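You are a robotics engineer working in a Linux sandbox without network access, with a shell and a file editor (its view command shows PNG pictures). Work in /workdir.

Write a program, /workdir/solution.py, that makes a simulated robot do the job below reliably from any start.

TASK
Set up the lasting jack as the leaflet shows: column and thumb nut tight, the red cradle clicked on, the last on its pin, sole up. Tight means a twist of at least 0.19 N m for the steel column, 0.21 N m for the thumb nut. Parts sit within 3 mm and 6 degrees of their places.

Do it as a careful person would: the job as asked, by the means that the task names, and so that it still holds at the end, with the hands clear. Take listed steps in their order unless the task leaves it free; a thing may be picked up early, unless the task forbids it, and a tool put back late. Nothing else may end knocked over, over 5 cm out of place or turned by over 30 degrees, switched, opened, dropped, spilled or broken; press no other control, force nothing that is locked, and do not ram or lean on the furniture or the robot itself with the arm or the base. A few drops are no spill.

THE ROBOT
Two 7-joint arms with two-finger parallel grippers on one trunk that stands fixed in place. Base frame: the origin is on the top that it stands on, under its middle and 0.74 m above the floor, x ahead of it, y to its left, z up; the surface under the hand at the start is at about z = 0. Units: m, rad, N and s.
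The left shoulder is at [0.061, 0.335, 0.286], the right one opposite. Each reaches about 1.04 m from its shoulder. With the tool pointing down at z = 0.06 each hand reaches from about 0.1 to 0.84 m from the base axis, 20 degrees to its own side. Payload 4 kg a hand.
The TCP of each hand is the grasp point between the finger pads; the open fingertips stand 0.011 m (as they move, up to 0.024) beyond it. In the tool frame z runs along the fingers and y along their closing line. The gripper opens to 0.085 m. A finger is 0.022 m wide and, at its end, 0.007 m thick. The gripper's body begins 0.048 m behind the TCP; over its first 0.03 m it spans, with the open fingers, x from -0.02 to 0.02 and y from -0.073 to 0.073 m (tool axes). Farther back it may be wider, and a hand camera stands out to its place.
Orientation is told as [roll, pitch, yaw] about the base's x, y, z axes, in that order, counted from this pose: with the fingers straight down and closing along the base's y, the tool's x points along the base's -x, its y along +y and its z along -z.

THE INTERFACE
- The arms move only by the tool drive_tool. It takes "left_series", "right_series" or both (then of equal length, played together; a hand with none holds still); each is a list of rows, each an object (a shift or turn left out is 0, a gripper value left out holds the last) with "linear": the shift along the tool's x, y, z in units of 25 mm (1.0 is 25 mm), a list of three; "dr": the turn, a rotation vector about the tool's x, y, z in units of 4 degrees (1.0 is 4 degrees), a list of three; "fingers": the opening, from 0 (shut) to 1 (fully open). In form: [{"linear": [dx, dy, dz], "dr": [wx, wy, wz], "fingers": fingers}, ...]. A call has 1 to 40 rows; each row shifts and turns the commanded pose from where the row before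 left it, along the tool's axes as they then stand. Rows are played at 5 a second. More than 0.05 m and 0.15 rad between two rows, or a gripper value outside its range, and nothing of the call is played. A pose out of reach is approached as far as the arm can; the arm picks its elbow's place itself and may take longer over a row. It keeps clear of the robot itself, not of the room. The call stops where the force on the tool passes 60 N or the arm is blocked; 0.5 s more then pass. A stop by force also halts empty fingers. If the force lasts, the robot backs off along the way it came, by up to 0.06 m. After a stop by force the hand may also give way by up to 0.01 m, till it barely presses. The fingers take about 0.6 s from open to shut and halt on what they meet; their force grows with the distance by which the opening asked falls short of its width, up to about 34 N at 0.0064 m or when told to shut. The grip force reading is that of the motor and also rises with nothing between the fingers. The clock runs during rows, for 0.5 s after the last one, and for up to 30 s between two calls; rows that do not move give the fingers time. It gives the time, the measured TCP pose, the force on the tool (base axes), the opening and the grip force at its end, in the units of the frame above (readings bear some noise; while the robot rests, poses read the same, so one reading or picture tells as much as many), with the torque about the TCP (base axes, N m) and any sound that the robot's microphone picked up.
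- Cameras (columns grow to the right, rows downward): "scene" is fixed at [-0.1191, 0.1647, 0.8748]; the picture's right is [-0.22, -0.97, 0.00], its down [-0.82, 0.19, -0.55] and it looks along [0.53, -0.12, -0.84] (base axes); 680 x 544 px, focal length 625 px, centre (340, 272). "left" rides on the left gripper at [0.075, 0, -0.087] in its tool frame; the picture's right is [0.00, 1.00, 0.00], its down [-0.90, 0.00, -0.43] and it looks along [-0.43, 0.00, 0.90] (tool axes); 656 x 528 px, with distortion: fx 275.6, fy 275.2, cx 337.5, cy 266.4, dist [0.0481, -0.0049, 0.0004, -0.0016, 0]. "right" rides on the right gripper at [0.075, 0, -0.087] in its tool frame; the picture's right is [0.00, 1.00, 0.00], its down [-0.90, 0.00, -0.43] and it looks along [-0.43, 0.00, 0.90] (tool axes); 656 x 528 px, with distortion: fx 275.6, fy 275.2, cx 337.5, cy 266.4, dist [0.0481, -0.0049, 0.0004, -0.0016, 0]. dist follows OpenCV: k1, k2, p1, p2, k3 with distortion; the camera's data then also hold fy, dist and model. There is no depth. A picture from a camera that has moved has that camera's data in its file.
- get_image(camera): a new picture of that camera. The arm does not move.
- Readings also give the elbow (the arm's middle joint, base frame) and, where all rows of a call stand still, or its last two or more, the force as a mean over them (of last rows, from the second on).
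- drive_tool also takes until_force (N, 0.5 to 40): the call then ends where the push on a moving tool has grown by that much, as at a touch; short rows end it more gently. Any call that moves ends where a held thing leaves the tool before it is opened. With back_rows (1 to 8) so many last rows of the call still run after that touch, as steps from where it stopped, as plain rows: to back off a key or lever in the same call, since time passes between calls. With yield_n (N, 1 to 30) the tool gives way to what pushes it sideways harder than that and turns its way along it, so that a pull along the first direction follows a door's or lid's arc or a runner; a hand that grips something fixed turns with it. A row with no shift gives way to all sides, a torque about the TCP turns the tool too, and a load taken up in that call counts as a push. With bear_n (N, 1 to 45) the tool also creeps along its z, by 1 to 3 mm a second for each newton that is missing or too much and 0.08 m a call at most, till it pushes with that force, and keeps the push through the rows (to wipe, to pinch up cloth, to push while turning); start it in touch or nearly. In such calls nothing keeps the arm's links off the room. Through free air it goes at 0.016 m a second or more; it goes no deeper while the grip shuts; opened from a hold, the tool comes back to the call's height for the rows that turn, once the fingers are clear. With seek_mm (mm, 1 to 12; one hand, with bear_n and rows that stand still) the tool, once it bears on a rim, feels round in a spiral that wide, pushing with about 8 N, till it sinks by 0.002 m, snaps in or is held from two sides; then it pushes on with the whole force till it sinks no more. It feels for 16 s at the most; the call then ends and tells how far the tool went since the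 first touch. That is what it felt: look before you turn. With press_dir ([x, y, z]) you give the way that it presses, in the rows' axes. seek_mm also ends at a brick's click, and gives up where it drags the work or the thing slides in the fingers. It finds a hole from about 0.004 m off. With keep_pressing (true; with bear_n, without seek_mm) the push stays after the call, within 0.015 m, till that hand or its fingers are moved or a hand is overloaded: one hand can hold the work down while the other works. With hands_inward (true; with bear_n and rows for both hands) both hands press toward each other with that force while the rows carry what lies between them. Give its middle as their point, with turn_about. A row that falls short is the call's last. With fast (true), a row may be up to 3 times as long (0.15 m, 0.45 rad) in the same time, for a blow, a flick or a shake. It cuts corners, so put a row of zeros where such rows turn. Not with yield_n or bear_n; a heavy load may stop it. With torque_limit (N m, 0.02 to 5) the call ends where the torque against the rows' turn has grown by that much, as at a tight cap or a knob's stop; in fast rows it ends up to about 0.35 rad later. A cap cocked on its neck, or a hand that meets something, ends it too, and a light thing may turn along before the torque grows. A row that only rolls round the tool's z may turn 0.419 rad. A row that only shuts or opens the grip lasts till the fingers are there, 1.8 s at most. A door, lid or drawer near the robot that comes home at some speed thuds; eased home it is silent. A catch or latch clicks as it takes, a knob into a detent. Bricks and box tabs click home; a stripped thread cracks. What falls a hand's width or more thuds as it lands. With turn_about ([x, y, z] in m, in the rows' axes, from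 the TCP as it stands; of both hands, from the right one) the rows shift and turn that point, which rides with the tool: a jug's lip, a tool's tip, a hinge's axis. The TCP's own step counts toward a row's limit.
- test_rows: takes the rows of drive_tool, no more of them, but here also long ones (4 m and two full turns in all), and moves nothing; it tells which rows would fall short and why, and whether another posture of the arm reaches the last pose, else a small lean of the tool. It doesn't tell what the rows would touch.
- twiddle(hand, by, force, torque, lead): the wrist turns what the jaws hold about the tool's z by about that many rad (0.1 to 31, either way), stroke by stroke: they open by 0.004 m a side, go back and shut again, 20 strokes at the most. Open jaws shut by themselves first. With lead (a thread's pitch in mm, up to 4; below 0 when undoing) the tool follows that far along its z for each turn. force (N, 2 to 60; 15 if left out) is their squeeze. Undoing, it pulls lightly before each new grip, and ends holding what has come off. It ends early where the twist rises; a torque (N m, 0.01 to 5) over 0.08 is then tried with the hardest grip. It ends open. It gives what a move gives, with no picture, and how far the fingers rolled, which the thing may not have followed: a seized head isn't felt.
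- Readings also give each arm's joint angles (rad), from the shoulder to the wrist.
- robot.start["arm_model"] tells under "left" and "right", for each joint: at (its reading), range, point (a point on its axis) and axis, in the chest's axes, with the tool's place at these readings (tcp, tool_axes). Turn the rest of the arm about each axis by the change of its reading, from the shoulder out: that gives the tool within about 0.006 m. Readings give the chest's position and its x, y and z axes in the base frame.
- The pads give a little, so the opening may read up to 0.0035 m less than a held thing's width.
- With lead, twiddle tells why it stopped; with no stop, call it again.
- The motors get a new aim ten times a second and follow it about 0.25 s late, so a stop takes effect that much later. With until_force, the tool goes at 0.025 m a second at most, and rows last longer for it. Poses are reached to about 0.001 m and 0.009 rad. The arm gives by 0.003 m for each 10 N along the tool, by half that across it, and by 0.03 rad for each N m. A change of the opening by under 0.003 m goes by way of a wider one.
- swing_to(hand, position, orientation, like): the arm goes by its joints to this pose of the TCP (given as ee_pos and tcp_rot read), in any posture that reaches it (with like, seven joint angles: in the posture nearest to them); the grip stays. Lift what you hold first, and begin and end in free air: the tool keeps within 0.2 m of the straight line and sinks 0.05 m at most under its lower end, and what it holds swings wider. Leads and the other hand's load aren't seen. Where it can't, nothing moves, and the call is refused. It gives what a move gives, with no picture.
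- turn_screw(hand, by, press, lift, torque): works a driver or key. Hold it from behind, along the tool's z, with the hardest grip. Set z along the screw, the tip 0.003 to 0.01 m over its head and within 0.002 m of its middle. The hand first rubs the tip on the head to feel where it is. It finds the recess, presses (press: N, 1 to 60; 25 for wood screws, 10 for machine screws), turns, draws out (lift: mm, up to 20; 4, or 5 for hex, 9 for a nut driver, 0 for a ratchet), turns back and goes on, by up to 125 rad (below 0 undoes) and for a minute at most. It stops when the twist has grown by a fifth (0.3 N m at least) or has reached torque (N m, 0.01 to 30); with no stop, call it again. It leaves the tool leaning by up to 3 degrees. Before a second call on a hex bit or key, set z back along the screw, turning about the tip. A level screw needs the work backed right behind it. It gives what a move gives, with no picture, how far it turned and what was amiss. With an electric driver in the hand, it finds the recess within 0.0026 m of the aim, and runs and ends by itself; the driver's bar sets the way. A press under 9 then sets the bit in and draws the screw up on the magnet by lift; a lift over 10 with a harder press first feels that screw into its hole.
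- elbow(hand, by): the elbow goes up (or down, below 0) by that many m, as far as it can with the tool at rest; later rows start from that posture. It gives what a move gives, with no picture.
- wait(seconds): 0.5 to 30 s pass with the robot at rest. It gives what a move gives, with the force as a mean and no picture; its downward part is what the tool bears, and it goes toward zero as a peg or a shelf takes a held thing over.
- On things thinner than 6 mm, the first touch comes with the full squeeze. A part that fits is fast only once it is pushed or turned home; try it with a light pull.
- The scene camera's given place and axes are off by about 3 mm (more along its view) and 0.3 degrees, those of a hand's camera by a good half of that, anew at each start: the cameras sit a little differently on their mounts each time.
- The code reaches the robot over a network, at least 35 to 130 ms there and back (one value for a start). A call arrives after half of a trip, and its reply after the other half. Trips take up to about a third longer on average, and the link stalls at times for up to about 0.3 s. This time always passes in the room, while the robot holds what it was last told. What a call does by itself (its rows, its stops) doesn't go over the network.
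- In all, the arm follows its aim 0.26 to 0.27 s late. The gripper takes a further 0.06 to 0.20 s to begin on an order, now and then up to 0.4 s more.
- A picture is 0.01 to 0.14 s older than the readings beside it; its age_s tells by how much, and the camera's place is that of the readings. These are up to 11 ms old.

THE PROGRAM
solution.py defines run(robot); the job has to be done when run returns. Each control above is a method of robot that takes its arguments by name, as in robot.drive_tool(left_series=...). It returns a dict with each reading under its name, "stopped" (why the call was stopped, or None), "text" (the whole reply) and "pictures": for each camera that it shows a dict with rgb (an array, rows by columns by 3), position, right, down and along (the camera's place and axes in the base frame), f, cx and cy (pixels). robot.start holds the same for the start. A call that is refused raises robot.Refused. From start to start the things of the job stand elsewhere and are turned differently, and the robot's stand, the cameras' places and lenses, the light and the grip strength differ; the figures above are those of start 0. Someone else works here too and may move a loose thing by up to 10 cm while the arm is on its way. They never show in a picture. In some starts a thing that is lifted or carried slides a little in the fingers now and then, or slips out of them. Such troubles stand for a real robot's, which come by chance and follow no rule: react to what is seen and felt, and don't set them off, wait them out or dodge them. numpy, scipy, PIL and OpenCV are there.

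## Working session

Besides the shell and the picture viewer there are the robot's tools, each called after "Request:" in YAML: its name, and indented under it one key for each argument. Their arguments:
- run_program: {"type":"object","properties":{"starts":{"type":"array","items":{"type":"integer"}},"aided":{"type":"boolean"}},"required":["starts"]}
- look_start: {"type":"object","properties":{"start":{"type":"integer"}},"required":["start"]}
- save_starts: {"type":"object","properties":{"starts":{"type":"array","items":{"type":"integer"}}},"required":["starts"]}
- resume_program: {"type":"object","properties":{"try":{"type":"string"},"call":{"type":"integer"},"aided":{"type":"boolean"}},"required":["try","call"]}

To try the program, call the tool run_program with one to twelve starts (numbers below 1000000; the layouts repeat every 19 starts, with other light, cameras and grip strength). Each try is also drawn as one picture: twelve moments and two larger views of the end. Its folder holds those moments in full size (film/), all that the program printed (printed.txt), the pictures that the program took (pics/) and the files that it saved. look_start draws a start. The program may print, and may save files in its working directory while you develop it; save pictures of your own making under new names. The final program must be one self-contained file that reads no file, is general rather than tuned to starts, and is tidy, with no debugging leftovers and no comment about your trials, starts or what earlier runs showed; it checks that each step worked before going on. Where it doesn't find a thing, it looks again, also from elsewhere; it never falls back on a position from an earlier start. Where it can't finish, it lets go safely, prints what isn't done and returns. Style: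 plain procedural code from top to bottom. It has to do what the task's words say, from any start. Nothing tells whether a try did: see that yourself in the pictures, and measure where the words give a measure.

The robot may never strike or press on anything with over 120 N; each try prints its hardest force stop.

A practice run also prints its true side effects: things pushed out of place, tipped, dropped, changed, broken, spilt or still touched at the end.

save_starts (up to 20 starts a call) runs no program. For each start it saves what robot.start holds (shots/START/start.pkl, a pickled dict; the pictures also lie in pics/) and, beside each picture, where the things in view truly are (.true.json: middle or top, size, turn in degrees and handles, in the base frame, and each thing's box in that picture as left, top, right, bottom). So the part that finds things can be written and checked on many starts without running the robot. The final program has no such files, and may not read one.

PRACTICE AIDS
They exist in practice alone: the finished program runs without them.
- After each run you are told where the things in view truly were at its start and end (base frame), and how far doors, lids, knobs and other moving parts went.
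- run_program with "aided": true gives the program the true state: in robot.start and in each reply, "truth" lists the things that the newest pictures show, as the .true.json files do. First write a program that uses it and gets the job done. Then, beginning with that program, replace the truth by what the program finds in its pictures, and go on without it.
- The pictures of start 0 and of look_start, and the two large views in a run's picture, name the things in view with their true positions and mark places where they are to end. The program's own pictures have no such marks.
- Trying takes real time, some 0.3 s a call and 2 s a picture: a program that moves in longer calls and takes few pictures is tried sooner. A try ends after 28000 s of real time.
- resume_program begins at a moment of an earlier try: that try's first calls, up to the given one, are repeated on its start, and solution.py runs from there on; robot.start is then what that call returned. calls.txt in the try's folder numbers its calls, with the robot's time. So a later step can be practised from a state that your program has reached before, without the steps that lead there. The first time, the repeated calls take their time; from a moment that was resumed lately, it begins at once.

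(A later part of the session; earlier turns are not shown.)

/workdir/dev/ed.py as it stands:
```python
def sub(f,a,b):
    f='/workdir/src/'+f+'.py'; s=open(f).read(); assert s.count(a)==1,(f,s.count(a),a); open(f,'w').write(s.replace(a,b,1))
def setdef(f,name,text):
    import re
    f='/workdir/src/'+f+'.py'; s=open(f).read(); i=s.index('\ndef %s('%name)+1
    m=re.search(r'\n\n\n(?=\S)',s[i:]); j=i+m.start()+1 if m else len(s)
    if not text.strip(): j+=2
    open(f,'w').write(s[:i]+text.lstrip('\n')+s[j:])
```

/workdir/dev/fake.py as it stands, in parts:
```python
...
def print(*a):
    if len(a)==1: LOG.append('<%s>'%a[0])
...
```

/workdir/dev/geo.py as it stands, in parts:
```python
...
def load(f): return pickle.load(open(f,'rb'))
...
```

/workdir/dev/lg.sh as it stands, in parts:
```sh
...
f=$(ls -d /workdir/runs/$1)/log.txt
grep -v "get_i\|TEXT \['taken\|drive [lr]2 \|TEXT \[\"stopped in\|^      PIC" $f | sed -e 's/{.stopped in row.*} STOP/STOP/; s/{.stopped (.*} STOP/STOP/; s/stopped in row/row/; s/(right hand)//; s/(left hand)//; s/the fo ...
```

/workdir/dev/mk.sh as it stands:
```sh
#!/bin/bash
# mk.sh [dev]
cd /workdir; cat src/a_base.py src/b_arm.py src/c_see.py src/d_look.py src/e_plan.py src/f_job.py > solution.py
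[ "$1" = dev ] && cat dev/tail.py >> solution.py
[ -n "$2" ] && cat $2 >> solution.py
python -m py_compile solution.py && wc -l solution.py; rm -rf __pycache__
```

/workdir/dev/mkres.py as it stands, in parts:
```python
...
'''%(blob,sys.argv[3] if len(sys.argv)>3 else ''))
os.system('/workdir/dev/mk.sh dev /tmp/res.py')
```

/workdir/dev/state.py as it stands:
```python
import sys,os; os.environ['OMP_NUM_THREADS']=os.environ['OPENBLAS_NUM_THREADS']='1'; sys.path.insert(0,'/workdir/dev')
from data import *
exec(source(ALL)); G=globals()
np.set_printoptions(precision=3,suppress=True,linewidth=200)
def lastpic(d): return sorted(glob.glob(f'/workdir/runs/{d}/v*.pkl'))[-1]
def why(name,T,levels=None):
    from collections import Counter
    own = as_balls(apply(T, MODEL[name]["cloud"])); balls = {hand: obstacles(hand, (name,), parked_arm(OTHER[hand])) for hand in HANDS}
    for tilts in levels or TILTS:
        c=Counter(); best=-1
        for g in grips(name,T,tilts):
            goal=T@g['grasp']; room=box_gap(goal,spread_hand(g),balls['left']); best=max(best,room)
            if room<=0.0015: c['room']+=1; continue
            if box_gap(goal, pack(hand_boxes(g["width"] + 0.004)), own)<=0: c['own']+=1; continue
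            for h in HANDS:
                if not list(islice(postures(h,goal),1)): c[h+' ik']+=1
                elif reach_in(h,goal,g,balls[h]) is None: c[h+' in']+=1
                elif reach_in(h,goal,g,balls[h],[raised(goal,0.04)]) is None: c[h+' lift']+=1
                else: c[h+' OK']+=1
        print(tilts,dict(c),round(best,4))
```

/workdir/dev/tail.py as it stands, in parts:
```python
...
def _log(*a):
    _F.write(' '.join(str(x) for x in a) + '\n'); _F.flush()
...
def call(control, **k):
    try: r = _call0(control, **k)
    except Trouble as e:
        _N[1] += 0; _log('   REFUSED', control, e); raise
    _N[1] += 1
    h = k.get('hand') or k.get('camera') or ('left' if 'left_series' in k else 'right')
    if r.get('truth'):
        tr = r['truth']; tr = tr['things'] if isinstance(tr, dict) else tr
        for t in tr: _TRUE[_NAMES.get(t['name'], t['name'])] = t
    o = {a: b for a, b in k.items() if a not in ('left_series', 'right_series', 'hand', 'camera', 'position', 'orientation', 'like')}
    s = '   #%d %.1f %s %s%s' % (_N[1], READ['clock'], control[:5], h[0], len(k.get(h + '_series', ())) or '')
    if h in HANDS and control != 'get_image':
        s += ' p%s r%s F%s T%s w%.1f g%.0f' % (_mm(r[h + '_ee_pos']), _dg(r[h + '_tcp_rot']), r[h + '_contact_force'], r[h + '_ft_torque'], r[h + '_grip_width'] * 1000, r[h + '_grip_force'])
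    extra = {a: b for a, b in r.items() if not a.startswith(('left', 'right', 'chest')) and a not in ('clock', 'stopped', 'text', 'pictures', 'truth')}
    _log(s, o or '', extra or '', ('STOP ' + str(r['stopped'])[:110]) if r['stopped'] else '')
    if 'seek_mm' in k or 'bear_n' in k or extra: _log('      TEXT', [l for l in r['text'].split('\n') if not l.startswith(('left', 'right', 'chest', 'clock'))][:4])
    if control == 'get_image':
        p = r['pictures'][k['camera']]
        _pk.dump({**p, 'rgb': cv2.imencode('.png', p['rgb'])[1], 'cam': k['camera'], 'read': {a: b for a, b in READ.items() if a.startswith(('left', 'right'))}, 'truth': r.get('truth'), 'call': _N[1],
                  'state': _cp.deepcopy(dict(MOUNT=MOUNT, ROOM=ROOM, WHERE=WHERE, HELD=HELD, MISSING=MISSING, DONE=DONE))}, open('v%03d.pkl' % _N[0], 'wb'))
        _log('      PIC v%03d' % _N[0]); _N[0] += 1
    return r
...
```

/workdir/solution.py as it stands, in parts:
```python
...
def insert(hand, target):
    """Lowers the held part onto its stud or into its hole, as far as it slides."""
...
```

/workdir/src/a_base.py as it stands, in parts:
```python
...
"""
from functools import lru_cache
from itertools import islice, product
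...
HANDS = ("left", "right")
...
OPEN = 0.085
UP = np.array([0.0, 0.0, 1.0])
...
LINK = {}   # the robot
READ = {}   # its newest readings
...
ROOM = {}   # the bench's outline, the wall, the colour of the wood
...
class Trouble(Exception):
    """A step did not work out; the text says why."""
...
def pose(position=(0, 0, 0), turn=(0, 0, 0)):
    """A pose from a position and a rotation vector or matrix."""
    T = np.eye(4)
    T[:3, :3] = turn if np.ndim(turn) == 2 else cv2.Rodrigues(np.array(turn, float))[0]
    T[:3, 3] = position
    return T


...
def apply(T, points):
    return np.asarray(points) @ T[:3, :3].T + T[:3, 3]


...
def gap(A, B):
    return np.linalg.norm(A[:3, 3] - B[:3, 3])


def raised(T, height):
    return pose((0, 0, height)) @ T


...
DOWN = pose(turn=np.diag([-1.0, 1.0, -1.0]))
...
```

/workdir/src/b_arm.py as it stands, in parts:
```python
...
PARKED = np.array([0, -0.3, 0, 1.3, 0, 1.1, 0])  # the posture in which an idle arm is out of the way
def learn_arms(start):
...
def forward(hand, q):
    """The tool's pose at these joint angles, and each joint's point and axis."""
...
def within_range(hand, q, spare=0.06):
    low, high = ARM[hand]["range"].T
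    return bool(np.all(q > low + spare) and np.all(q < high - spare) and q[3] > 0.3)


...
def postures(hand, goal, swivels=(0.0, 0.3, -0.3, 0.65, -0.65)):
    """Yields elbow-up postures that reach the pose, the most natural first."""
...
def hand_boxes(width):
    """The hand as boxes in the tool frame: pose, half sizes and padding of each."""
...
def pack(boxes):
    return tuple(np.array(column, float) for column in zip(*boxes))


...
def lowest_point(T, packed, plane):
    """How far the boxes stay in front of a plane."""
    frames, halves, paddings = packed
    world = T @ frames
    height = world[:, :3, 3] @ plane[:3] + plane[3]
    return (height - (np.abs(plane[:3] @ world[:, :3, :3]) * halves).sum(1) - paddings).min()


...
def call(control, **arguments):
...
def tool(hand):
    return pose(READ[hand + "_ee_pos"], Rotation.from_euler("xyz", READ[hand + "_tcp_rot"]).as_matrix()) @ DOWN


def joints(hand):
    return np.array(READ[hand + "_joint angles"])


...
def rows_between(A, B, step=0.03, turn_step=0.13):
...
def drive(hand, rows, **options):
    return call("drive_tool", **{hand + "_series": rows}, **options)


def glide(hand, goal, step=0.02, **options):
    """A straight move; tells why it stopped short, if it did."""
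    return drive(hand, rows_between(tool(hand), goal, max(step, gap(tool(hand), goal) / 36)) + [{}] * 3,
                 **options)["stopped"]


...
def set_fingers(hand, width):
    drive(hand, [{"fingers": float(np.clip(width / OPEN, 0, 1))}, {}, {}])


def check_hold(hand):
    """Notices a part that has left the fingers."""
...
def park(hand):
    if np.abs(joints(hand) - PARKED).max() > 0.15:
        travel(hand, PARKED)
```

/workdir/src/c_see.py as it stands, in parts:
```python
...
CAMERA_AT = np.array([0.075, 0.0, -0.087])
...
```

```bash
cd /workdir; f() { grep -v "get_i\|TEXT \['taken\|drive [lr]2 \|free_hands" | sed -e 's/{.stopped in row/ROW/; s/the force on the tool changed by as much.*/FORCE/; s/, /,/g'| cut -c1-260; }; r=030_start40; n=$(grep -n "stopped on its way" runs/$r/log.txt | head -1 | cut -d: -f1); sed -n "$((n-22)),$((n+8))p" runs/$r/log.txt | f; cat runs/$r/printed.txt
```

```text
   #350 734.9 drive r4 p[160.5 262.2 58.0] r[0.1 -11.7 92.2] F[1.2,-0.3,-1.0] T[0.02,0.0,-0.02] w69.1 g0 {'until_force': 6}  
   #351 737.4 drive r5 p[161.6 269.4 23.8] r[-0.1 -11.5 92.0] F[-0.2,0.8,0.1] T[0.01,-0.01,0.01] w69.1 g0 {'until_force': 6}  
   #352 738.8 drive r4 p[159.2 269.6 23.9] r[-0.1 -11.5 92.0] F[0.5,0.1,-0.8] T[0.01,0.0,-0.01] w69.1 g0 {'until_force': 6}  
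   #353 740.2 drive r4 p[159.7 268.9 22.7] r[0.0 -11.3 92.2] F[-0.4,0.2,-0.2] T[-0.02,0.03,0.02] w69.1 g0 {'until_force': 6}  
   #354 741.6 drive r4 p[160.1 268.7 23.9] r[0.0 -11.3 92.2] F[-0.3,0.3,-0.6] T[-0.03,-0.03,-0.02] w69.1 g0 {'until_force': 6}  
   #355 743.1 drive r3 p[160.4 269.4 24.8] r[0.2 -11.3 92.2] F[-0.1,-0.8,-0.6] T[0.0,0.04,-0.02] w54.6 g26   
< close_on last w 54.6 [160.4 256.3 0.0] tilt 0.0 yaw -87.9 | err [0.2 0.2 0.1] true tilt 0 yaw -178.0 cpu 0.0
   #356 751.6 drive r12 p[158.8 268.8 203.2] r[0.1 -11.4 92.2] F[-0.2,0.4,-1.5] T[0.0,0.03,0.0] w54.6 g26 {'until_force': 14}  
< pick_up last missing [] cpu 0.7
> pass_over right 
   #357 756.5 swing r p[410.0 189.8 199.3] r[-7.8 -15.1 115.1] F[-0.2,0.5,-3.0] T[-0.01,-0.07,0.01] w54.6 g27   
   #358 759.9 swing r p[321.3 50.1 180.9] r[17.6 -45.5 111.2] F[0.0,0.1,-2.7] T[0.03,0.01,-0.01] w54.6 g27   
   #359 763.1 swing r p[370.2 -2.0 301.6] r[-67.9 -80.8 168.4] F[-0.2,0.1,-1.5] T[0.0,0.0,0.0] w54.6 g27   
   #360 764.9 swing r p[369.4 -1.9 213.9] r[123.3 -80.0 -33.9] F[0.2,0.0,-3.0] T[0.02,0.01,-0.01] w54.6 g27   
   #361 767.8 swing l p[411.8 197.5 298.2] r[32.5 -22.3 -160.5] F[-0.7,0.6,0.8] T[0.04,0.0,0.03] w85.1 g0   
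   #362 778.0 swing l p[373.7 116.3 273.0] r[-123.1 -80.1 33.6] F[-0.9,0.9,0.0] T[-0.02,0.01,0.02] w85.1 g0   
   #363 781.0 swing l p[533.2 310.3 360.9] r[-71.5 -47.4 36.6] F[0.1,-0.5,0.5] T[0.03,0.02,0.0] w85.1 g0   
   #364 784.1 swing l p[489.2 438.7 337.8] r[-49.0 -16.1 76.3] F[0.0,0.2,-0.4] T[-0.02,0.03,-0.02] w85.1 g0   
   #365 787.1 swing l p[334.6 421.0 208.7] r[-12.3 -5.7 130.0] F[0.4,-0.8,0.3] T[-0.01,0.0,0.02] w85.1 g0   
   #366 790.1 swing l p[209.2 236.5 151.0] r[22.3 -38.6 -175.8] F[0.2,-0.8,-0.1] T[-0.02,0.0,-0.02] w85.1 g0   
   #367 795.9 swing l p[276.0 37.4 112.8] r[0.8 29.4 75.3] F[-4.4,-0.1,1.2] T[0.02,0.09,-0.01] w85.1 g0  {'stops so far': '1,the hardest at 79 N','stopped (left hand)': 'the force on the tool passed its limit at 79 N (the readings are from after the stop); the
      TEXT ['stops so far: 1,the hardest at 79 N','stopped (left hand): the force on the tool passed its limit at 79 N (the readings are from after the stop); the commanded pose is now the measured one']
!! travel TROUBLE the left arm was stopped on its way: stopped (left hand): the force on the tool passed its limit at 79 N (the readings are from after the stop); the commanded pose is now the measured one
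!! pass_over TROUBLE the left arm was stopped on its way: stopped (left hand): the force on the tool passed its limit at 79 N (the readings are from after the stop); the commanded pose is now the measured one
!! fit TROUBLE the left arm was stopped on its way: stopped (left hand): the force on the tool passed its limit at 79 N (the readings are from after the stop); the commanded pose is now the measured one
   #368 797.1 drive l3 p[276.0 37.4 113.1] r[0.3 29.3 75.0] F[-4.0,0.2,2.1] T[0.03,0.08,-0.02] w85.1 g0  {'stops so far': '1,the hardest at 79 N'} 
      TEXT ['stops so far: 1,the hardest at 79 N']
> put_down right 
   #369 799.7 swing l p[363.8 137.4 131.7] r[-11.3 10.6 73.2] F[0.2,-0.1,0.1] T[-0.01,0.01,-0.01] w85.1 g0  {'stops so far': '1,the hardest at 79 N'} 
      TEXT ['stops so far: 1,the hardest at 79 N']
Setback: the left arm was stopped on its way: stopped (left hand): the force on the tool passed its limit at 79 N (the readings are from after the stop); the commanded pose is now the measured one.
The jack is set up.
```

```bash
cd /workdir; python3 - <<'E'
s=open('dev/tail.py').read()
s=s.replace("    extra = {a: b", "    if 'like' in k:\n        d = joints(h) - k['like']; s += ' dq %.2f' % np.abs(d).max()\n        if np.abs(d).max() > 0.15: s += ' OFFPOSTURE like %s got %s' % (np.round(k['like'], 2), np.round(joints(h), 2))\n    extra = {a: b")
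s=s.replace("_log('   REFUSED', control, e)", "_log('   REFUSED', control, e, k.get('like'))")
open('dev/tail.py','w').write(s)
E
dev/mk.sh dev; grep -c REFUSED runs/030*/log.txt | tr '\n' ' '; f() { grep -v "get_i\|TEXT \['taken\|drive [lr]2 \|TEXT \[\"stopped in\|free_hands\|PIC" | sed -e 's/{.stopped in row/ROW/; s/the force on the tool changed by as much.*/FORCE/; s/, /,/g'| cut -c1-190; }; sed -n 136,200p runs/030_start42/log.txt | f | head -40
```

```text
2210 solution.py
runs/030_start21/log.txt:3 runs/030_start22/log.txt:0 runs/030_start24/log.txt:0 runs/030_start26/log.txt:0 runs/030_start40/log.txt:0 runs/030_start42/log.txt:0 runs/030_start44/log.txt:0 runs/030_start46/log.txt:0 runs/030_start48/log.txt:0 runs/030_start50/log.txt:0 runs/030_start52/log.txt:0 runs/030_start54/log.txt:0    #77 188.1 drive r3 p[239.6 123.7 199.9] r[-0.1 0.0 -0.2] F[-0.2,-1.1,-0.3] T[-0.03,0.03,-0.02] w47.7 g0   
   #78 189.4 drive r4 p[239.6 123.7 199.9] r[-0.1 0.0 -0.2] F[0.3,-0.2,0.6] T[-0.02,-0.02,0.0] w47.7 g0   
> fit =========== column 
< plan_for column column [] right w33 tilt 0 q [ 1.193  0.519 -0.     1.518  0.     1.105  1.946] cpu 6.3
> pick_up right column [239.3 124.8 40.5] tilt 0.1 yaw -0.2 
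   #79 197.4 drive r3 p[239.6 123.7 199.9] r[-0.1 0.0 -0.2] F[-0.6,-0.3,-0.3] T[0.0,0.01,-0.01] w85.2 g0   
  fit column 0.44 moved [-5.8 -1.0 -0.0] 0.0  | err [-6.5 -1.1 17.0] true tilt 0 yaw 74.0
< lose column cpu 0.0
!! pick_up TROUBLE the column did not lie as expected
!! fit TROUBLE the column did not lie as expected
   #82 200.0 drive r3 p[239.6 123.7 199.9] r[-0.1 0.0 -0.2] F[-0.3,0.8,-0.1] T[-0.01,-0.02,-0.01] w85.2 g0   
   #83 201.4 drive r4 p[239.6 123.7 199.9] r[-0.1 0.0 -0.2] F[-0.2,-0.7,-0.4] T[0.03,-0.02,-0.03] w85.2 g0   
> fit =========== column 
> search column 
   #84 202.5 swing r p[256.1 124.9 227.0] r[0.0 0.0 -0.2] F[0.6,0.6,0.6] T[-0.01,0.01,-0.01] w85.2 g0   
< find column [241.9 124.2 15.8] tilt 0.0 yaw -0.0 0.56 | err [1.9 -0.8 -7.7] true tilt 0 yaw 74.0 cpu 1.5
< on_its_way column 0.66 off seat [0.1 8.5 0.5] | err [-0.4 -0.2 1.0] true tilt 0 yaw 74.0 cpu 0.0
   #87 212.7 swing r p[244.7 90.2 241.5] r[-13.2 4.0 -148.5] F[0.2,-0.1,0.6] T[-0.01,0.03,-0.01] w85.2 g0   
   #88 220.2 swing r p[247.7 47.4 253.7] r[13.3 -22.2 57.5] F[-0.7,0.2,-0.4] T[0.0,0.0,-0.03] w85.2 g0   
< find column [241.1 124.8 15.8] tilt 0.0 yaw 0.0 0.45 | err [1.1 -0.2 -7.7] true tilt 0 yaw 74.0 cpu 3.7
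< on_its_way column 0.70 off seat [0.1 6.7 1.1] | err [-0.2 -0.2 -0.8] true tilt 0 yaw 74.0 cpu 0.1
  fit column 0.70 moved [0.0 0.0 0.0] 0.0  | err [-0.1 -0.2 -0.8] true tilt 0 yaw 74.0
   #91 228.8 swing r p[258.2 61.5 189.0] r[20.2 -23.3 86.2] F[-0.4,0.1,-0.1] T[0.0,-0.01,0.01] w85.2 g0   
   #92 232.1 swing r p[291.7 86.0 154.1] r[17.9 -49.1 111.7] F[0.1,0.2,-0.3] T[0.01,0.0,-0.03] w85.2 g0   
   #95 235.3 swing r p[294.7 121.5 162.0] r[5.6 -53.1 149.6] F[-0.7,0.0,0.3] T[-0.02,-0.03,0.02] w85.2 g0   
   #96 237.2 swing r p[302.6 125.2 155.0] r[0.4 -51.6 179.7] F[-0.8,0.3,-0.4] T[-0.02,0.02,0.04] w85.2 g0   
< which_way_round column [239.4 124.9 22.7] tilt 0.1 yaw -90.0 0.61 | err [-0.5 -0.1 -0.8] true tilt 0 yaw 74.0 cpu 0.9
  fit column 0.69 moved [0.3 -0.2 0.0] 0.2  | err [-0.2 -0.3 -0.8] true tilt 0 yaw 74.0
< examine column [239.4 124.9 22.7] tilt 0.1 yaw -90.0 0.66 | err [-0.5 -0.1 -0.8] true tilt 0 yaw 74.0 cpu 1.4
< search column[239.4 124.9 22.7] tilt 0.1 yaw -90.0 | err [-0.5 -0.1 -0.8] true tilt 0 yaw 74.0 cpu 7.1
> take_in_place column 
   #99 241.4 swing r p[468.4 31.1 312.9] r[-17.3 -15.7 -176.6] F[-0.3,0.3,0.0] T[0.0,0.01,0.01] w85.2 g0   
   #100 243.4 swing r p[542.2 -143.5 505.7] r[-18.2 22.9 177.1] F[0.3,0.6,0.5] T[-0.01,-0.04,-0.03] w85.2 g0   
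   #101 245.4 swing r p[466.6 -328.4 701.4] r[-0.5 59.7 179.5] F[0.0,0.6,0.6] T[0.01,-0.01,0.03] w85.2 g0   
   #102 247.6 swing l p[461.5 145.9 381.8] r[1.0 29.9 157.8] F[0.2,0.3,0.7] T[0.01,-0.01,-0.02] w85.1 g0   
   #103 249.6 swing l p[239.1 124.3 137.9] r[-0.2 0.2 135.2] F[-0.2,0.4,0.2] T[0.02,-0.01,0.02] w85.1 g0   
   #104 251.2 drive l3 p[240.0 124.8 137.7] r[-0.1 0.2 135.2] F[1.4,0.8,1.0] T[0.02,-0.02,-0.04] w47.0 g0   
   #105 252.8 drive l4 p[239.8 124.7 127.6] r[0.1 -0.2 134.9] F[0.6,-0.1,-0.5] T[0.0,-0.03,-0.01] w47.0 g0 {'until_force': 6}  
   #106 255.4 drive l5 p[239.6 125.1 94.5] r[0.1 -0.2 134.9] F[-0.4,-0.2,0.3] T[-0.03,0.01,0.0] w47.0 g0 {'until_force': 6}  
   #107 256.8 drive l4 p[239.7 124.1 91.6] r[-0.1 0.2 134.9] F[0.6,-0.4,-0.1] T[0.0,-0.01,-0.04] w47.0 g0 {'until_force': 6}  
```

Request:
run_program:
  starts: [40]
  aided: true

```text
start 40: the program ran to its end; ended at 855 s after 409 calls; force stops 0; side effects: none; picture: runs/031_start40/film.png
truly, at the start (base frame, m): brass pin middle [0.334, 0.075, 0.026], turned -16.0 degrees; toe slide middle [0.343, -0.265, 0.057], turned 62.0 degrees; black spacer middle [0.339, -0.088, 0.005], turned 170.0 degrees; green last middle [0.161, 0.256, 0.033], turned -178.0 degrees; steel column middle [0.307, 0.193, 0.038], turned -177.0 degrees; thumb nut middle [0.023, -0.214, 0.009], turned 28.0 degrees; toe cradle middle [0.118, -0.128, 0.011], turned -110.0 degrees; leaflet middle [0.518, 0.069, 0.133], turned -82.0 degrees; pin holder middle [0.33, 0.28, 0.008], turned -85.0 degrees
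truly, at the end (base frame, m): brass pin middle [0.24, 0.125, 0.097], turned 0.0 degrees; toe slide middle [0.24, -0.006, 0.073], turned -90.0 degrees; black spacer middle [0.239, -0.038, 0.03], turned -146.0 degrees; green last middle [0.24, 0.083, 0.132], turned 0.0 degrees; steel column middle [0.24, 0.125, 0.054], turned -170.0 degrees; thumb nut middle [0.24, -0.038, 0.044], turned 142.0 degrees; toe cradle middle [0.24, 0.029, 0.131], turned -90.0 degrees
The jack is set up.
```

```bash
cd /workdir; grep -o "dq [0-9.]*" runs/031_start40/log.txt | sort | uniq -c | tail -8; grep OFFPOST runs/031_start40/log.txt | cut -c1-330; grep -A12 "^> pass_over" runs/031_start40/log.txt | cut -c1-150; grep -B1 -A1 REFUSED runs/030_start21/log.txt | cut -c1-330; diff <(grep -v cpu runs/030_start40/log.txt | cut -c1-60) <(grep -v cpu runs/031_start40/log.txt | cut -c1-60) | head -6
```

```text
      5 dq 0.07
      1 dq 0.10
      1 dq 0.12
      1 dq 0.13
      1 dq 0.15
      1 dq 0.19
      1 dq 0.20
      1 dq 0.22
   #29 55.4 swing l p[262.1 254.8 392.6] r[-15.7 24.3 -122.6] F[0.1, -0.1, -0.2] T[0.02, -0.01, -0.01] w85.0 g0 dq 0.19 OFFPOSTURE like [ 0.83 -0.02  0.01  1.72  0.33  1.81 -1.86] got [ 0.64 -0.01 -0.18  1.72  0.33  1.81 -1.86]   
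   #43 91.3 swing l p[463.8 124.2 424.1] r[-26.8 13.0 86.7] F[-0.3, 0.0, -0.5] T[0.0, 0.0, -0.01] w85.0 g0 dq 0.20 OFFPOSTURE like [ 0.47 -0.03  0.    1.65 -0.    1.01  1.1 ] got [ 0.67 -0.04  0.19  1.65  0.01  1.01  1.1 ]   
   #388 817.0 swing r p[135.4 15.7 283.6] r[-41.9 33.5 166.8] F[0.0, 0.3, -0.3] T[0.01, -0.03, 0.02] w85.4 g0 dq 0.22 OFFPOSTURE like [ 2.06 -0.04 -0.    2.43  1.24  0.92 -2.96] got [ 1.85 -0.03 -0.22  2.42  1.24  0.91 -2.96]   
> pass_over right 
   #349 746.0 swing r p[388.1 245.2 255.5] r[22.8 -36.3 71.2] F[0.9, 0.3, -2.1] T[-0.02, 0.03, 0.01] w54.4 g26 dq 0.01   
   #350 749.0 swing r p[322.3 106.9 225.2] r[48.7 -43.1 63.8] F[-0.1, -0.3, -1.7] T[0.0, -0.01, -0.02] w54.4 g28 dq 0.01   
   #351 751.9 swing r p[349.6 28.0 299.4] r[85.4 -65.7 13.3] F[-0.6, -0.7, -2.7] T[-0.02, -0.01, -0.03] w54.4 g27 dq 0.01   
   #352 754.8 swing r p[369.8 -0.6 214.4] r[125.2 -80.0 -35.4] F[-0.3, -0.9, -3.0] T[-0.01, -0.02, 0.03] w54.4 g27 dq 0.01   
   #353 756.9 swing l p[474.9 247.1 366.1] r[24.2 4.5 -166.6] F[0.5, 0.1, 0.0] T[0.0, 0.02, -0.05] w85.2 g0 dq 0.01   
   #354 758.9 swing l p[373.9 156.1 242.4] r[42.0 -49.9 -159.8] F[-0.7, -0.9, 0.6] T[0.01, 0.0, 0.0] w85.2 g0 dq 0.02   
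   REFUSED swing_to swing_to was refused: it found no way there; nothing moved [-0.2948730018232132, 0.9971396618097923, 0.008080803842631322, 2.24293
   #355 760.3 swing l p[358.5 125.7 237.8] r[54.7 -75.9 -159.0] F[0.5, 0.5, -1.0] T[-0.02, 0.0, 0.05] w85.2 g0 dq 0.00   
   REFUSED swing_to swing_to was refused: it found no way there; nothing moved [-0.2948730018232132, 0.9971396618097924, 0.008080803842631323, 2.24293
   #356 761.3 swing l p[361.2 120.5 237.7] r[64.0 -84.1 -163.8] F[0.1, 0.1, 0.3] T[-0.01, -0.03, -0.02] w85.2 g0 dq 0.01   
   #357 762.3 swing l p[365.7 117.2 236.0] r[-154.1 -87.5 59.4] F[0.3, 0.3, 0.5] T[0.03, 0.02, 0.01] w85.2 g0 dq 0.03   
   #358 763.2 swing l p[373.5 117.7 232.6] r[-124.9 -80.0 35.2] F[0.8, 0.9, -0.3] T[0.03, -0.02, 0.0] w85.2 g0 dq 0.01   
   #430 927.7 swing r p[161.4 103.0 295.2] r[-40.4 -62.7 174.6] F[-0.1, 0.1, -1.8] T[-0.01, 0.0, 0.0] w53.7 g25   
   REFUSED swing_to swing_to was refused: it found no way there; nothing moved
   #431 929.4 swing r p[256.1 68.9 296.4] r[-42.3 -82.9 156.4] F[-0.8, -0.2, -1.8] T[-0.01, -0.02, -0.01] w53.7 g25   
--
   #435 936.5 swing l p[375.1 157.0 242.9] r[41.8 -49.8 -159.5] F[0.0, 0.3, 0.2] T[-0.01, 0.0, 0.01] w84.8 g0   
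   REFUSED swing_to swing_to was refused: it found no way there; nothing moved
   #436 938.0 swing l p[358.6 126.4 238.0] r[54.5 -75.7 -158.8] F[-0.3, -0.1, 0.4] T[0.01, 0.0, 0.0] w84.8 g0   
   REFUSED swing_to swing_to was refused: it found no way there; nothing moved
   #437 939.1 swing l p[360.4 120.9 237.5] r[63.8 -84.0 -163.3] F[0.2, 1.0, -0.2] T[0.01, -0.03, 0.02] w84.8 g0   
1,4c1,4
<    #1 1.4 drive l4 p[403.7 220.1 359.7] r[0.0 0.0 0.0] F[-0.
<    #2 3.0 drive r5 p[429.8 -163.4 359.5] r[-0.1 -0.1 0.0] F[
<    #3 7.2 swing l p[481.1 225.6 445.0] r[-20.9 -2.2 89.9] F[
<    #4 11.3 swing l p[466.9 328.7 700.9] r[-0.3 59.8 179.5] F
---
```

```bash
cd /workdir; grep -h REFUSED runs/031_start40/log.txt | cut -c70-260; grep -c REFUSED runs/02[0-9]*/log.txt | grep -v ":0" | tr '\n' ' '; python3 - <<'E'
import pickle,numpy as np
st=pickle.load(open('runs/031_start40/start.pkl','rb')); print(np.array(st['arm_model']['left']['range']).T)
E
grep -h -B1 -A1 REFUSED runs/02[3-9]*/log.txt | cut -c1-120 | head -60
```

```text
ing moved [-0.2948730018232132, 0.9971396618097923, 0.008080803842631322, 2.242931399076686, -1.2770339768801695, 1.6510687060799891, -0.04569261858896077]
ing moved [-0.2948730018232132, 0.9971396618097924, 0.008080803842631323, 2.242931399076686, -1.2770339768801695, 1.6510687060799891, -0.04569261858896078]
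runs/022_start4/log.txt:1 runs/022_start9/log.txt:1 runs/025_start24/log.txt:54 runs/025_start26/log.txt:1 runs/025_start37/log.txt:1 [[-3.05433 -2.19911 -3.05433  0.03491 -3.05433 -2.04204 -3.05433]
 [ 3.05433  2.19911  3.05433  2.53073  3.05433  2.04204  3.05433]]
   #99 282.5 swing r p[-39.1 -133.8 101.4] r[-63.0 12.4 91.3] F[-0.1, -0.4, -3.9] T[-0.09, 0.08, -0.03] w31.7 g30   
   REFUSED swing_to swing_to was refused: it found no way there; nothing moved
   #100 284.7 swing r p[45.4 -153.5 93.1] r[-70.5 49.5 98.1] F[0.3, 0.5, -2.9] T[-0.06, 0.08, -0.01] w31.7 g29   
   REFUSED swing_to swing_to was refused: it found no way there; nothing moved
   REFUSED swing_to swing_to was refused: it found no way there; nothing moved
!! travel TROUBLE swing_to was refused: it found no way there; nothing moved
--
   #101 286.6 swing r p[39.1 -151.4 84.5] r[-72.6 46.2 98.4] F[-0.2, 0.5, -4.9] T[-0.09, 0.09, 0.01] w31.7 g29   
   REFUSED swing_to swing_to was refused: it found no way there; nothing moved
   REFUSED swing_to swing_to was refused: it found no way there; nothing moved
   REFUSED swing_to swing_to was refused: it found no way there; nothing moved
!! travel TROUBLE swing_to was refused: it found no way there; nothing moved
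--
> put_down right 
   REFUSED swing_to swing_to was refused: it found no way there; nothing moved
   REFUSED swing_to swing_to was refused: it found no way there; nothing moved
   #102 289.2 swing r p[79.5 -158.7 97.7] r[-75.4 66.3 98.7] F[-0.2, 0.1, -3.6] T[-0.02, 0.09, -0.01] w31.7 g30   
   REFUSED swing_to swing_to was refused: it found no way there; nothing moved
!! travel TROUBLE swing_to was refused: it found no way there; nothing moved
--
> put_down right 
   REFUSED swing_to swing_to was refused: it found no way there; nothing moved
   REFUSED swing_to swing_to was refused: it found no way there; nothing moved
   REFUSED swing_to swing_to was refused: it found no way there; nothing moved
!! travel TROUBLE swing_to was refused: it found no way there; nothing moved
--
> put_down right 
   REFUSED swing_to swing_to was refused: it found no way there; nothing moved
   REFUSED swing_to swing_to was refused: it found no way there; nothing moved
   REFUSED swing_to swing_to was refused: it found no way there; nothing moved
!! travel TROUBLE swing_to was refused: it found no way there; nothing moved
--
> put_down right 
   REFUSED swing_to swing_to was refused: it found no way there; nothing moved
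   REFUSED swing_to swing_to was refused: it found no way there; nothing moved
   REFUSED swing_to swing_to was refused: it found no way there; nothing moved
!! travel TROUBLE swing_to was refused: it found no way there; nothing moved
--
> put_down right 
   REFUSED swing_to swing_to was refused: it found no way there; nothing moved
   REFUSED swing_to swing_to was refused: it found no way there; nothing moved
   REFUSED swing_to swing_to was refused: it found no way there; nothing moved
!! travel TROUBLE swing_to was refused: it found no way there; nothing moved
--
> put_down right 
   REFUSED swing_to swing_to was refused: it found no way there; nothing moved
   REFUSED swing_to swing_to was refused: it found no way there; nothing moved
   REFUSED swing_to swing_to was refused: it found no way there; nothing moved
!! travel TROUBLE swing_to was refused: it found no way there; nothing moved
--
> put_down right 
   REFUSED swing_to swing_to was refused: it found no way there; nothing moved
   REFUSED swing_to swing_to was refused: it found no way there; nothing moved
   REFUSED swing_to swing_to was refused: it found no way there; nothing moved
!! travel TROUBLE swing_to was refused: it found no way there; nothing moved
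--
> put_down right 
   REFUSED swing_to swing_to was refused: it found no way there; nothing moved
   REFUSED swing_to swing_to was refused: it found no way there; nothing moved
   REFUSED swing_to swing_to was refused: it found no way there; nothing moved
```

```bash
cd /workdir; cat dev/mk.sh; cat > /tmp/probe.py <<'E'

def run(robot):
    LINK["robot"] = robot
    READ.update(robot.start)
    learn_arms(robot.start)
    ROOM["planes"] = np.array([np.r_[UP, 0]])
    for hand in HANDS:
        glide(hand, raised(tool(hand), max(0.0, 0.36 - tool(hand)[2, 3])), 0.04)
    park('left'); park('right')
    goal=np.array([-0.2948730018232132, 0.9971396618097923, 0.008080803842631322, 2.242931399076686, -1.2770339768801695, 1.6510687060799891, -0.04569261858896077])
    def hop(hand,q):
        T = forward(hand, q)[0]; t=READ['clock']
        try:
            call("swing_to", hand=hand, position=T[:3, 3].tolist(), like=q.tolist(), orientation=Rotation.from_matrix((T @ DOWN)[:3, :3]).as_euler("xyz").tolist())
            print('ok %.1f s'%(READ['clock']-t), np.round(joints(hand)-q,2))
        except Trouble as e: print(e)
    for s in (1/3,2/3,1,2/3,1/3,0): hop('left',PARKED+(goal-PARKED)*s)
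    print('now with the right hand there')
    g=goal*(-1,1,-1,1,-1,1,-1)
    T=pose((0.3698,-0.0006,0.2144),Rotation.from_euler('xyz',np.radians([125.2,-80.0,-35.4])).as_matrix())@DOWN
    g=next(postures('right',T)); print(g)
    set_fingers('right',0.054)
    for s in (1/3,2/3,1): hop('right',PARKED+(g-PARKED)*s)
    for s in (1/3,2/3,1): hop('left',PARKED+(goal-PARKED)*s)
E
cat src/a_base.py src/b_arm.py /tmp/probe.py > solution.py; grep -n "def on_bench" src/*.py
```

```text
#!/bin/bash
# mk.sh [dev]
cd /workdir; cat src/a_base.py src/b_arm.py src/c_see.py src/d_look.py src/e_plan.py src/f_job.py > solution.py
[ "$1" = dev ] && cat dev/tail.py >> solution.py
[ -n "$2" ] && cat $2 >> solution.py
python -m py_compile solution.py && wc -l solution.py; rm -rf __pycache__
src/c_see.py:313:def on_bench(point, border=0.0):
```

Request:
run_program:
  starts: [40]
  aided: true

```text
start 40: the program ran to its end; ended at 40 s after 18 calls; force stops 0; side effects: none; picture: runs/032_start40/film.png
truly, at the start (base frame, m): brass pin middle [0.334, 0.075, 0.026], turned -16.0 degrees; toe slide middle [0.343, -0.265, 0.057], turned 62.0 degrees; black spacer middle [0.339, -0.088, 0.005], turned 170.0 degrees; green last middle [0.161, 0.256, 0.033], turned -178.0 degrees; steel column middle [0.307, 0.193, 0.038], turned -177.0 degrees; thumb nut middle [0.023, -0.214, 0.009], turned 28.0 degrees; toe cradle middle [0.118, -0.128, 0.011], turned -110.0 degrees; leaflet middle [0.518, 0.069, 0.133], turned -82.0 degrees; pin holder middle [0.33, 0.28, 0.008], turned -85.0 degrees
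truly, at the end (base frame, m): brass pin middle [0.334, 0.075, 0.026], turned -16.0 degrees; toe slide middle [0.343, -0.265, 0.057], turned 62.0 degrees; black spacer middle [0.339, -0.088, 0.005], turned 170.0 degrees; green last middle [0.161, 0.256, 0.033], turned -178.0 degrees; steel column middle [0.307, 0.193, 0.038], turned -177.0 degrees; thumb nut middle [0.023, -0.214, 0.009], turned 28.0 degrees; toe cradle middle [0.118, -0.128, 0.011], turned -110.0 degrees; leaflet middle [0.518, 0.069, 0.133], turned -82.0 degrees; pin holder middle [0.33, 0.28, 0.008], turned -85.0 degrees
ok 2.0 s [ 0. -0.  0. -0.  0. -0.  0.]
ok 1.9 s [-0.02  0.   -0.03 -0.    0.01 -0.01 -0.01]
swing_to was refused: it found no way there; nothing moved
ok 0.8 s [-0.02 -0.   -0.03  0.    0.01 -0.01 -0.01]
ok 2.0 s [ 0.   -0.    0.    0.   -0.   -0.    0.01]
ok 2.8 s [-0.01  0.   -0.   -0.   -0.01  0.    0.  ]
now with the right hand there
[ 0.07366371  1.05792727  0.00901782  2.27418432 -1.62873651  1.6921124
  0.04754282]
ok 2.3 s [ 0.03 -0.    0.04  0.   -0.01  0.    0.01]
ok 2.3 s [-0.02  0.   -0.03  0.    0.   -0.01 -0.  ]
swing_to was refused: it found no way there; nothing moved
ok 2.8 s [ 0.   -0.    0.   -0.   -0.   -0.    0.01]
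ok 2.0 s [-0.02 -0.   -0.03  0.    0.01 -0.01 -0.01]
swing_to was refused: it found no way there; nothing moved
```

```bash
cd /workdir; cat dev/ed.py | head -30; cp -r src /tmp/src_v5; python3 - <<'E'
import sys; sys.path.insert(0,'/workdir/dev')
from ed import *
setdef('b_arm','swing','''def trace(hand, way):
    """Drives the tool through these poses; tells why it stopped short, if it did."""
    rows = [row for A, B in zip([tool(hand)] + way, way) for row in rows_between(A, B, 0.04)] + [{}]
    for first in range(0, len(rows), 40):
        stopped = drive(hand, rows[first:first + 40])["stopped"]
        if stopped:
            return stopped
    return None


def leap(hand, line):
    """Takes the arm through a short line of postures; tells why it stopped short, if it did."""
    way, body = [forward(hand, q)[0] for q in line], pack(hand_boxes(OPEN))
    end = way[-1]
    # swing_to keeps to the line only where the hand doesn't hang far below the TCP's two ends.
    if min(lowest_point(T, body, ROOM["planes"][0]) for T in way) > min(way[0][2, 3], end[2, 3]) - 0.045:
        with suppress(Trouble):
            return call("swing_to", hand=hand, position=end[:3, 3].tolist(), like=line[-1].tolist(),
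                        orientation=Rotation.from_matrix((end @ DOWN)[:3, :3]).as_euler("xyz").tolist())["stopped"]
    return trace(hand, way[1:])


def swing(hand, goal):
    """Goes to a posture along the straight line between the joint angles."""
    start = joints(hand)
    hops = int(np.ceil((np.abs(goal - start) / (0.8, 0.6, 0.8, 0.7, 1.0, 0.9, 2.6)).max()))
    for hop in range(hops):
        line = start + np.outer(hop + np.linspace(0, 1, 6), goal - start) / hops
        stopped = leap(hand, line)
        check_hold(hand)
        if stopped or np.abs(joints(hand) - line[-1])[3:].max() > 1:
            raise Trouble(f"the {hand} arm did not get along its way: {stopped or 'it took another posture'}")
''')
sub('a_base','from functools import lru_cache','from contextlib import suppress\nfrom functools import lru_cache')
E
cat > /tmp/probe.py <<'E'

def on_bench(*a): return True
def run(robot):
    LINK["robot"] = robot
    READ.update(robot.start)
    learn_arms(robot.start)
    ROOM["planes"] = np.array([np.r_[UP, -0.0]])
    for hand in HANDS:
        glide(hand, raised(tool(hand), max(0.0, 0.36 - tool(hand)[2, 3])), 0.04)
    park('left'); park('right')
    np.set_printoptions(precision=2,suppress=True)
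    goal=np.array([-0.2948730018232132, 0.9971396618097923, 0.008080803842631322, 2.242931399076686, -1.2770339768801695, 1.6510687060799891, -0.04569261858896077])
    _tr=globals()['trace']
    def tr(hand,way):
        t=READ['clock']; r=_tr(hand,way); print('  trace %.1fs'%(READ['clock']-t), 'miss %.1f mm'%(gap(tool(hand),way[-1])*1000), r or ''); return r
    globals()['trace']=tr
    def go(q):
        try: swing('left',q)
        except Trouble as e: print(e)
        print('dq',joints('left')-q, 'elbow off %.3f'%np.linalg.norm(forward('left',q)[1][3]-forward('left',joints('left'))[1][3]))
    go(goal); go(PARKED)
    globals()['lowest_point']=lambda *a:-1
    rng=np.random.default_rng(1); n=0
    while n<12:
        T=pose((rng.uniform(0.2,0.45),rng.uniform(0.1,0.5),rng.uniform(0.38,0.45)),rng.normal(size=3)*(0.6,0.6,1.5))@DOWN
        for q in postures('left',T,(rng.choice([0,0,0.3,-0.3,0.65]),)):
            line=np.linspace(joints('left'),q,20)
            if min(forward('left',x)[0][2,3] for x in line)>0.33 and T[2,2]<0.1: go(q); n+=1
E
cat src/a_base.py src/b_arm.py /tmp/probe.py > solution.py
```

```text
def sub(f,a,b):
    f='/workdir/src/'+f+'.py'; s=open(f).read(); assert s.count(a)==1,(f,s.count(a),a); open(f,'w').write(s.replace(a,b,1))
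def setdef(f,name,text):
    import re
    f='/workdir/src/'+f+'.py'; s=open(f).read(); i=s.index('\ndef %s('%name)+1
    m=re.search(r'\n\n\n(?=\S)',s[i:]); j=i+m.start()+1 if m else len(s)
    if not text.strip(): j+=2
    open(f,'w').write(s[:i]+text.lstrip('\n')+s[j:])
```

Request:
run_program:
  starts: [40]
  aided: true

```text
start 40: the program ran to its end; ended at 116 s after 38 calls; force stops 0; side effects: none; picture: runs/033_start40/film.png
truly, at the start (base frame, m): brass pin middle [0.334, 0.075, 0.026], turned -16.0 degrees; toe slide middle [0.343, -0.265, 0.057], turned 62.0 degrees; black spacer middle [0.339, -0.088, 0.005], turned 170.0 degrees; green last middle [0.161, 0.256, 0.033], turned -178.0 degrees; steel column middle [0.307, 0.193, 0.038], turned -177.0 degrees; thumb nut middle [0.023, -0.214, 0.009], turned 28.0 degrees; toe cradle middle [0.118, -0.128, 0.011], turned -110.0 degrees; leaflet middle [0.518, 0.069, 0.133], turned -82.0 degrees; pin holder middle [0.33, 0.28, 0.008], turned -85.0 degrees
truly, at the end (base frame, m): brass pin middle [0.334, 0.075, 0.026], turned -16.0 degrees; toe slide middle [0.343, -0.265, 0.057], turned 62.0 degrees; black spacer middle [0.339, -0.088, 0.005], turned 170.0 degrees; green last middle [0.161, 0.256, 0.033], turned -178.0 degrees; steel column middle [0.307, 0.193, 0.038], turned -177.0 degrees; thumb nut middle [0.023, -0.214, 0.009], turned 28.0 degrees; toe cradle middle [0.118, -0.128, 0.011], turned -110.0 degrees; pin holder middle [0.33, 0.28, 0.008], turned -85.0 degrees; leaflet middle [0.518, 0.069, 0.133], turned -82.0 degrees
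  trace 2.8s miss 1.3 mm 
  trace 2.8s miss 0.5 mm 
dq [-0.06 -0.   -0.07 -0.    0.01 -0.06 -0.02] elbow off 0.020
  trace 2.8s miss 0.9 mm 
  trace 2.7s miss 1.8 mm 
dq [ 0.   -0.    0.    0.   -0.01  0.    0.01] elbow off 0.001
  trace 2.4s miss 0.5 mm 
  trace 2.8s miss 0.7 mm 
  trace 2.8s miss 0.8 mm 
dq [ 1.34  0.45  0.77  0.01  0.28 -0.01 -0.6 ] elbow off 0.181
  trace 1.8s miss 0.7 mm 
  trace 1.7s miss 0.5 mm 
dq [ 0.98  0.12  0.78  0.01  0.16 -0.02 -0.2 ] elbow off 0.062
  trace 2.8s miss 0.9 mm 
  trace 3.4s miss 1.5 mm 
dq [-0.3   0.01 -0.31 -0.    0.01 -0.02 -0.01] elbow off 0.008
  trace 3.8s miss 0.8 mm 
  trace 3.8s miss 1.4 mm 
dq [-0.82  0.09 -0.61 -0.02 -0.09  0.26  0.15] elbow off 0.090
  trace 1.8s miss 0.8 mm 
  trace 1.7s miss 0.7 mm 
dq [-1.18  0.04 -0.73 -0.02 -0.38  0.21  0.47] elbow off 0.151
  trace 1.8s miss 1.3 mm 
  trace 1.8s miss 0.9 mm 
  trace 1.8s miss 0.7 mm 
  trace 1.7s miss 1.0 mm 
dq [-0.91  0.03 -1.37 -0.03  0.31  0.17 -0.36] elbow off 0.118
  trace 4.8s miss 1.0 mm 
  trace 4.8s miss 0.8 mm 
dq [ 0.    0.   -0.01 -0.    0.    0.   -0.01] elbow off 0.000
  trace 2.8s miss 0.4 mm 
  trace 2.8s miss 1.4 mm 
  trace 2.8s miss 1.0 mm 
dq [ 0.58  0.06  0.19  0.01  0.29 -0.1  -0.43] elbow off 0.127
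  trace 2.7s miss 0.8 mm 
dq [ 0.53 -0.02  0.51  0.02  0.02 -0.02 -0.01] elbow off 0.005
  trace 3.8s miss 2.0 mm 
  trace 3.8s miss 1.1 mm 
dq [-0.06  0.   -0.07 -0.    0.01  0.   -0.01] elbow off 0.004
  trace 4.8s miss 1.2 mm 
  trace 4.8s miss 1.3 mm 
dq [ 0.19 -0.    0.12 -0.    0.03  0.   -0.07] elbow off 0.018
  trace 3.8s miss 0.9 mm 
  trace 3.8s miss 1.0 mm 
dq [ 0.87 -0.08  0.72  0.02  0.12 -0.1  -0.15] elbow off 0.055
```

```bash
cd /workdir; cat > /tmp/probe.py <<'E'

def on_bench(*a): return True
def run(robot):
    import pickle
    LINK["robot"] = robot
    READ.update(robot.start)
    learn_arms(robot.start)
    ROOM["planes"] = np.array([np.r_[UP, -0.0]])
    for hand in HANDS:
        glide(hand, raised(tool(hand), max(0.0, 0.36 - tool(hand)[2, 3])), 0.04)
    park('left'); park('right')
    rng=np.random.default_rng(1); out=[]
    while len(out)<220:
        a=joints('left')
        q=a+rng.uniform(-1,1,7)*(0.8, 0.6, 0.8, 0.7, 1.0, 0.9, 2.6)*rng.choice([0.3,0.6,1])
        if not within_range('left',q) or q[5]<0.2 or abs(q[2])>0.8: continue
        way=[forward('left',x)[0] for x in np.linspace(a,q,8)]; T=way[-1]
        if len(out)>3 and not(-0.85<T[2,2]<0.25 and T[2,3]<0.6): continue
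        if min(W[2,3] for W in way)<0.42 or not(0.3<T[0,3]<0.7 and 0.15<T[1,3]<0.7): continue
        t=READ['clock']
        try:
            call("swing_to", hand='left', position=T[:3, 3].tolist(), like=q.tolist(), orientation=Rotation.from_matrix((T @ DOWN)[:3, :3]).as_euler("xyz").tolist()); ok=True
        except Trouble as e: ok=False
        out.append((a,q,ok,joints('left'),READ['clock']-t))
        if np.abs(joints('left')-q).max()>1 and ok:
            T=forward('left',PARKED)[0]
            try: call("swing_to", hand='left', position=T[:3, 3].tolist(), like=PARKED.tolist(), orientation=Rotation.from_matrix((T @ DOWN)[:3, :3]).as_euler("xyz").tolist())
            except Trouble: break
    pickle.dump((out,{k:v for k,v in robot.start.items() if k!='pictures'}),open('hops.pkl','wb'))
    print(len(out),sum(not o[2] for o in out))
E
cat src/a_base.py src/b_arm.py /tmp/probe.py > solution.py
```

```text
(no output)
```

Request:
run_program:
  starts: [40]
  aided: true

```text
start 40: the program ran to its end; ended at 564 s after 225 calls; force stops 0; side effects: none; picture: runs/034_start40/film.png
truly, at the start (base frame, m): brass pin middle [0.334, 0.075, 0.026], turned -16.0 degrees; toe slide middle [0.343, -0.265, 0.057], turned 62.0 degrees; black spacer middle [0.339, -0.088, 0.005], turned 170.0 degrees; green last middle [0.161, 0.256, 0.033], turned -178.0 degrees; steel column middle [0.307, 0.193, 0.038], turned -177.0 degrees; thumb nut middle [0.023, -0.214, 0.009], turned 28.0 degrees; toe cradle middle [0.118, -0.128, 0.011], turned -110.0 degrees; leaflet middle [0.518, 0.069, 0.133], turned -82.0 degrees; pin holder middle [0.33, 0.28, 0.008], turned -85.0 degrees
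truly, at the end (base frame, m): brass pin middle [0.334, 0.075, 0.026], turned -16.0 degrees; toe slide middle [0.343, -0.265, 0.057], turned 62.0 degrees; black spacer middle [0.339, -0.088, 0.005], turned 170.0 degrees; green last middle [0.161, 0.256, 0.033], turned -178.0 degrees; steel column middle [0.307, 0.193, 0.038], turned -177.0 degrees; thumb nut middle [0.023, -0.214, 0.009], turned 28.0 degrees; toe cradle middle [0.118, -0.128, 0.011], turned -110.0 degrees
220 2
```

```bash
cd /workdir; cat > /tmp/t.py <<'E'
exec(open('/workdir/dev/state.py').read())
out,st=pickle.load(open('/workdir/runs/034_start40/hops.pkl','rb')); learn_arms(st)
goal=np.array([-0.2949, 0.9971, 0.008, 2.2429, -1.277, 1.651, -0.0457]); L=lambda s:PARKED+(goal-PARKED)*s
out+= [(L(2/3),goal,False,L(2/3),-1),(L(2/3+1/9),goal,False,L(2/3),-2),(L(2/3),L(2/3+1/9),True,L(2/3+1/9),-3),(L(2/3+1/9+2/27),goal,True,goal,-4)]
body=pack(hand_boxes(OPEN)); R=[]
for a,q,ok,got,t in out:
    line=np.linspace(a,q,12); F=[forward('left',x) for x in line]; way=[f[0] for f in F]; low=min(way[0][2,3],way[-1][2,3])
    R.append((ok,np.abs(got-q).max(),t,np.abs(q-a).max(),low-min(T[2,3] for T in way),low-min(apply(T,CAMERA_AT)[2] for T in way),low-min(lowest_point(T,body,np.r_[UP,0]) for T in way),low-min(f[1][5][2] for f in F),low-min(f[1][3][2] for f in F),way[0][2,2],way[-1][2,2]))
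R=np.array(R,float); bad=(R[:,0]==0)|(R[:,1]>0.5)
print('ok dq t hop tcp cam hand wrist elbow z0 z1'); print(R[bad])
g=R[~bad]
for k in (4,5,6,7): print(k); print(g[np.argsort(-g[:,k])[:4]])
print(g[np.argsort(-g[:,2])[:3]])
E
python3 /tmp/t.py
```

```text
ok dq t hop tcp cam hand wrist elbow z0 z1
[[ 1.     0.86   4.9    1.199  0.    -0.014  0.056 -0.055  0.04  -0.314 -0.1  ]
 [ 0.     0.581  0.     0.581  0.    -0.059  0.041 -0.159 -0.015 -0.264 -0.752]
 [ 0.     0.568  0.     0.568  0.     0.061  0.096  0.024 -0.013 -0.241  0.167]
 [ 0.     0.432 -1.     0.432  0.     0.083  0.115  0.032 -0.281 -0.48   0.102]
 [ 0.     0.432 -2.     0.288  0.     0.083  0.115  0.032 -0.281 -0.254  0.102]]
4
[[ 1.     0.007  2.     0.474  0.014  0.046  0.075 -0.08  -0.059 -0.704 -0.242]
 [ 1.     0.022  2.2    0.536  0.012 -0.007  0.055 -0.166 -0.221 -0.536 -0.816]
 [ 1.     0.093  2.1    0.458  0.005 -0.104  0.034 -0.12  -0.116 -0.297 -0.722]
 [ 1.     0.044  3.9    1.106  0.003 -0.071  0.047 -0.047 -0.115  0.005 -0.77 ]]
5
[[ 1.     0.    -4.     0.192  0.     0.083  0.115  0.032 -0.281 -0.113  0.102]
 [ 1.     0.018  4.2    1.185  0.     0.082  0.116  0.034 -0.246  0.109 -0.082]
 [ 1.     0.016  3.2    0.832  0.     0.082  0.116  0.034 -0.247 -0.057  0.109]
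 [ 1.     0.018  2.2    0.471  0.     0.078  0.125  0.051 -0.228  0.163  0.09 ]]
6
[[ 1.     0.018  2.2    0.471  0.     0.078  0.125  0.051 -0.228  0.163  0.09 ]
 [ 1.     0.06   4.8    1.417  0.     0.078  0.124  0.049 -0.228  0.148  0.158]
 [ 1.     0.021  2.     0.435  0.002  0.077  0.12   0.044 -0.175 -0.017  0.149]
 [ 1.     0.018  4.2    1.185  0.     0.082  0.116  0.034 -0.246  0.109 -0.082]]
7
[[ 1.     0.018  2.2    0.471  0.     0.078  0.125  0.051 -0.228  0.163  0.09 ]
 [ 1.     0.06   4.8    1.417  0.     0.078  0.124  0.049 -0.228  0.148  0.158]
 [ 1.     0.021  2.     0.435  0.002  0.077  0.12   0.044 -0.175 -0.017  0.149]
 [ 1.     0.016  3.2    0.832  0.     0.082  0.116  0.034 -0.247 -0.057  0.109]]
[[ 1.     0.034  7.4    2.339  0.    -0.045  0.042 -0.199 -0.163 -0.813 -0.644]
 [ 1.     0.045  6.5    2.003  0.    -0.001  0.063 -0.023 -0.12  -0.136 -0.076]
 [ 1.     0.014  6.     1.815  0.    -0.014  0.04  -0.196 -0.25  -0.633 -0.133]]
```

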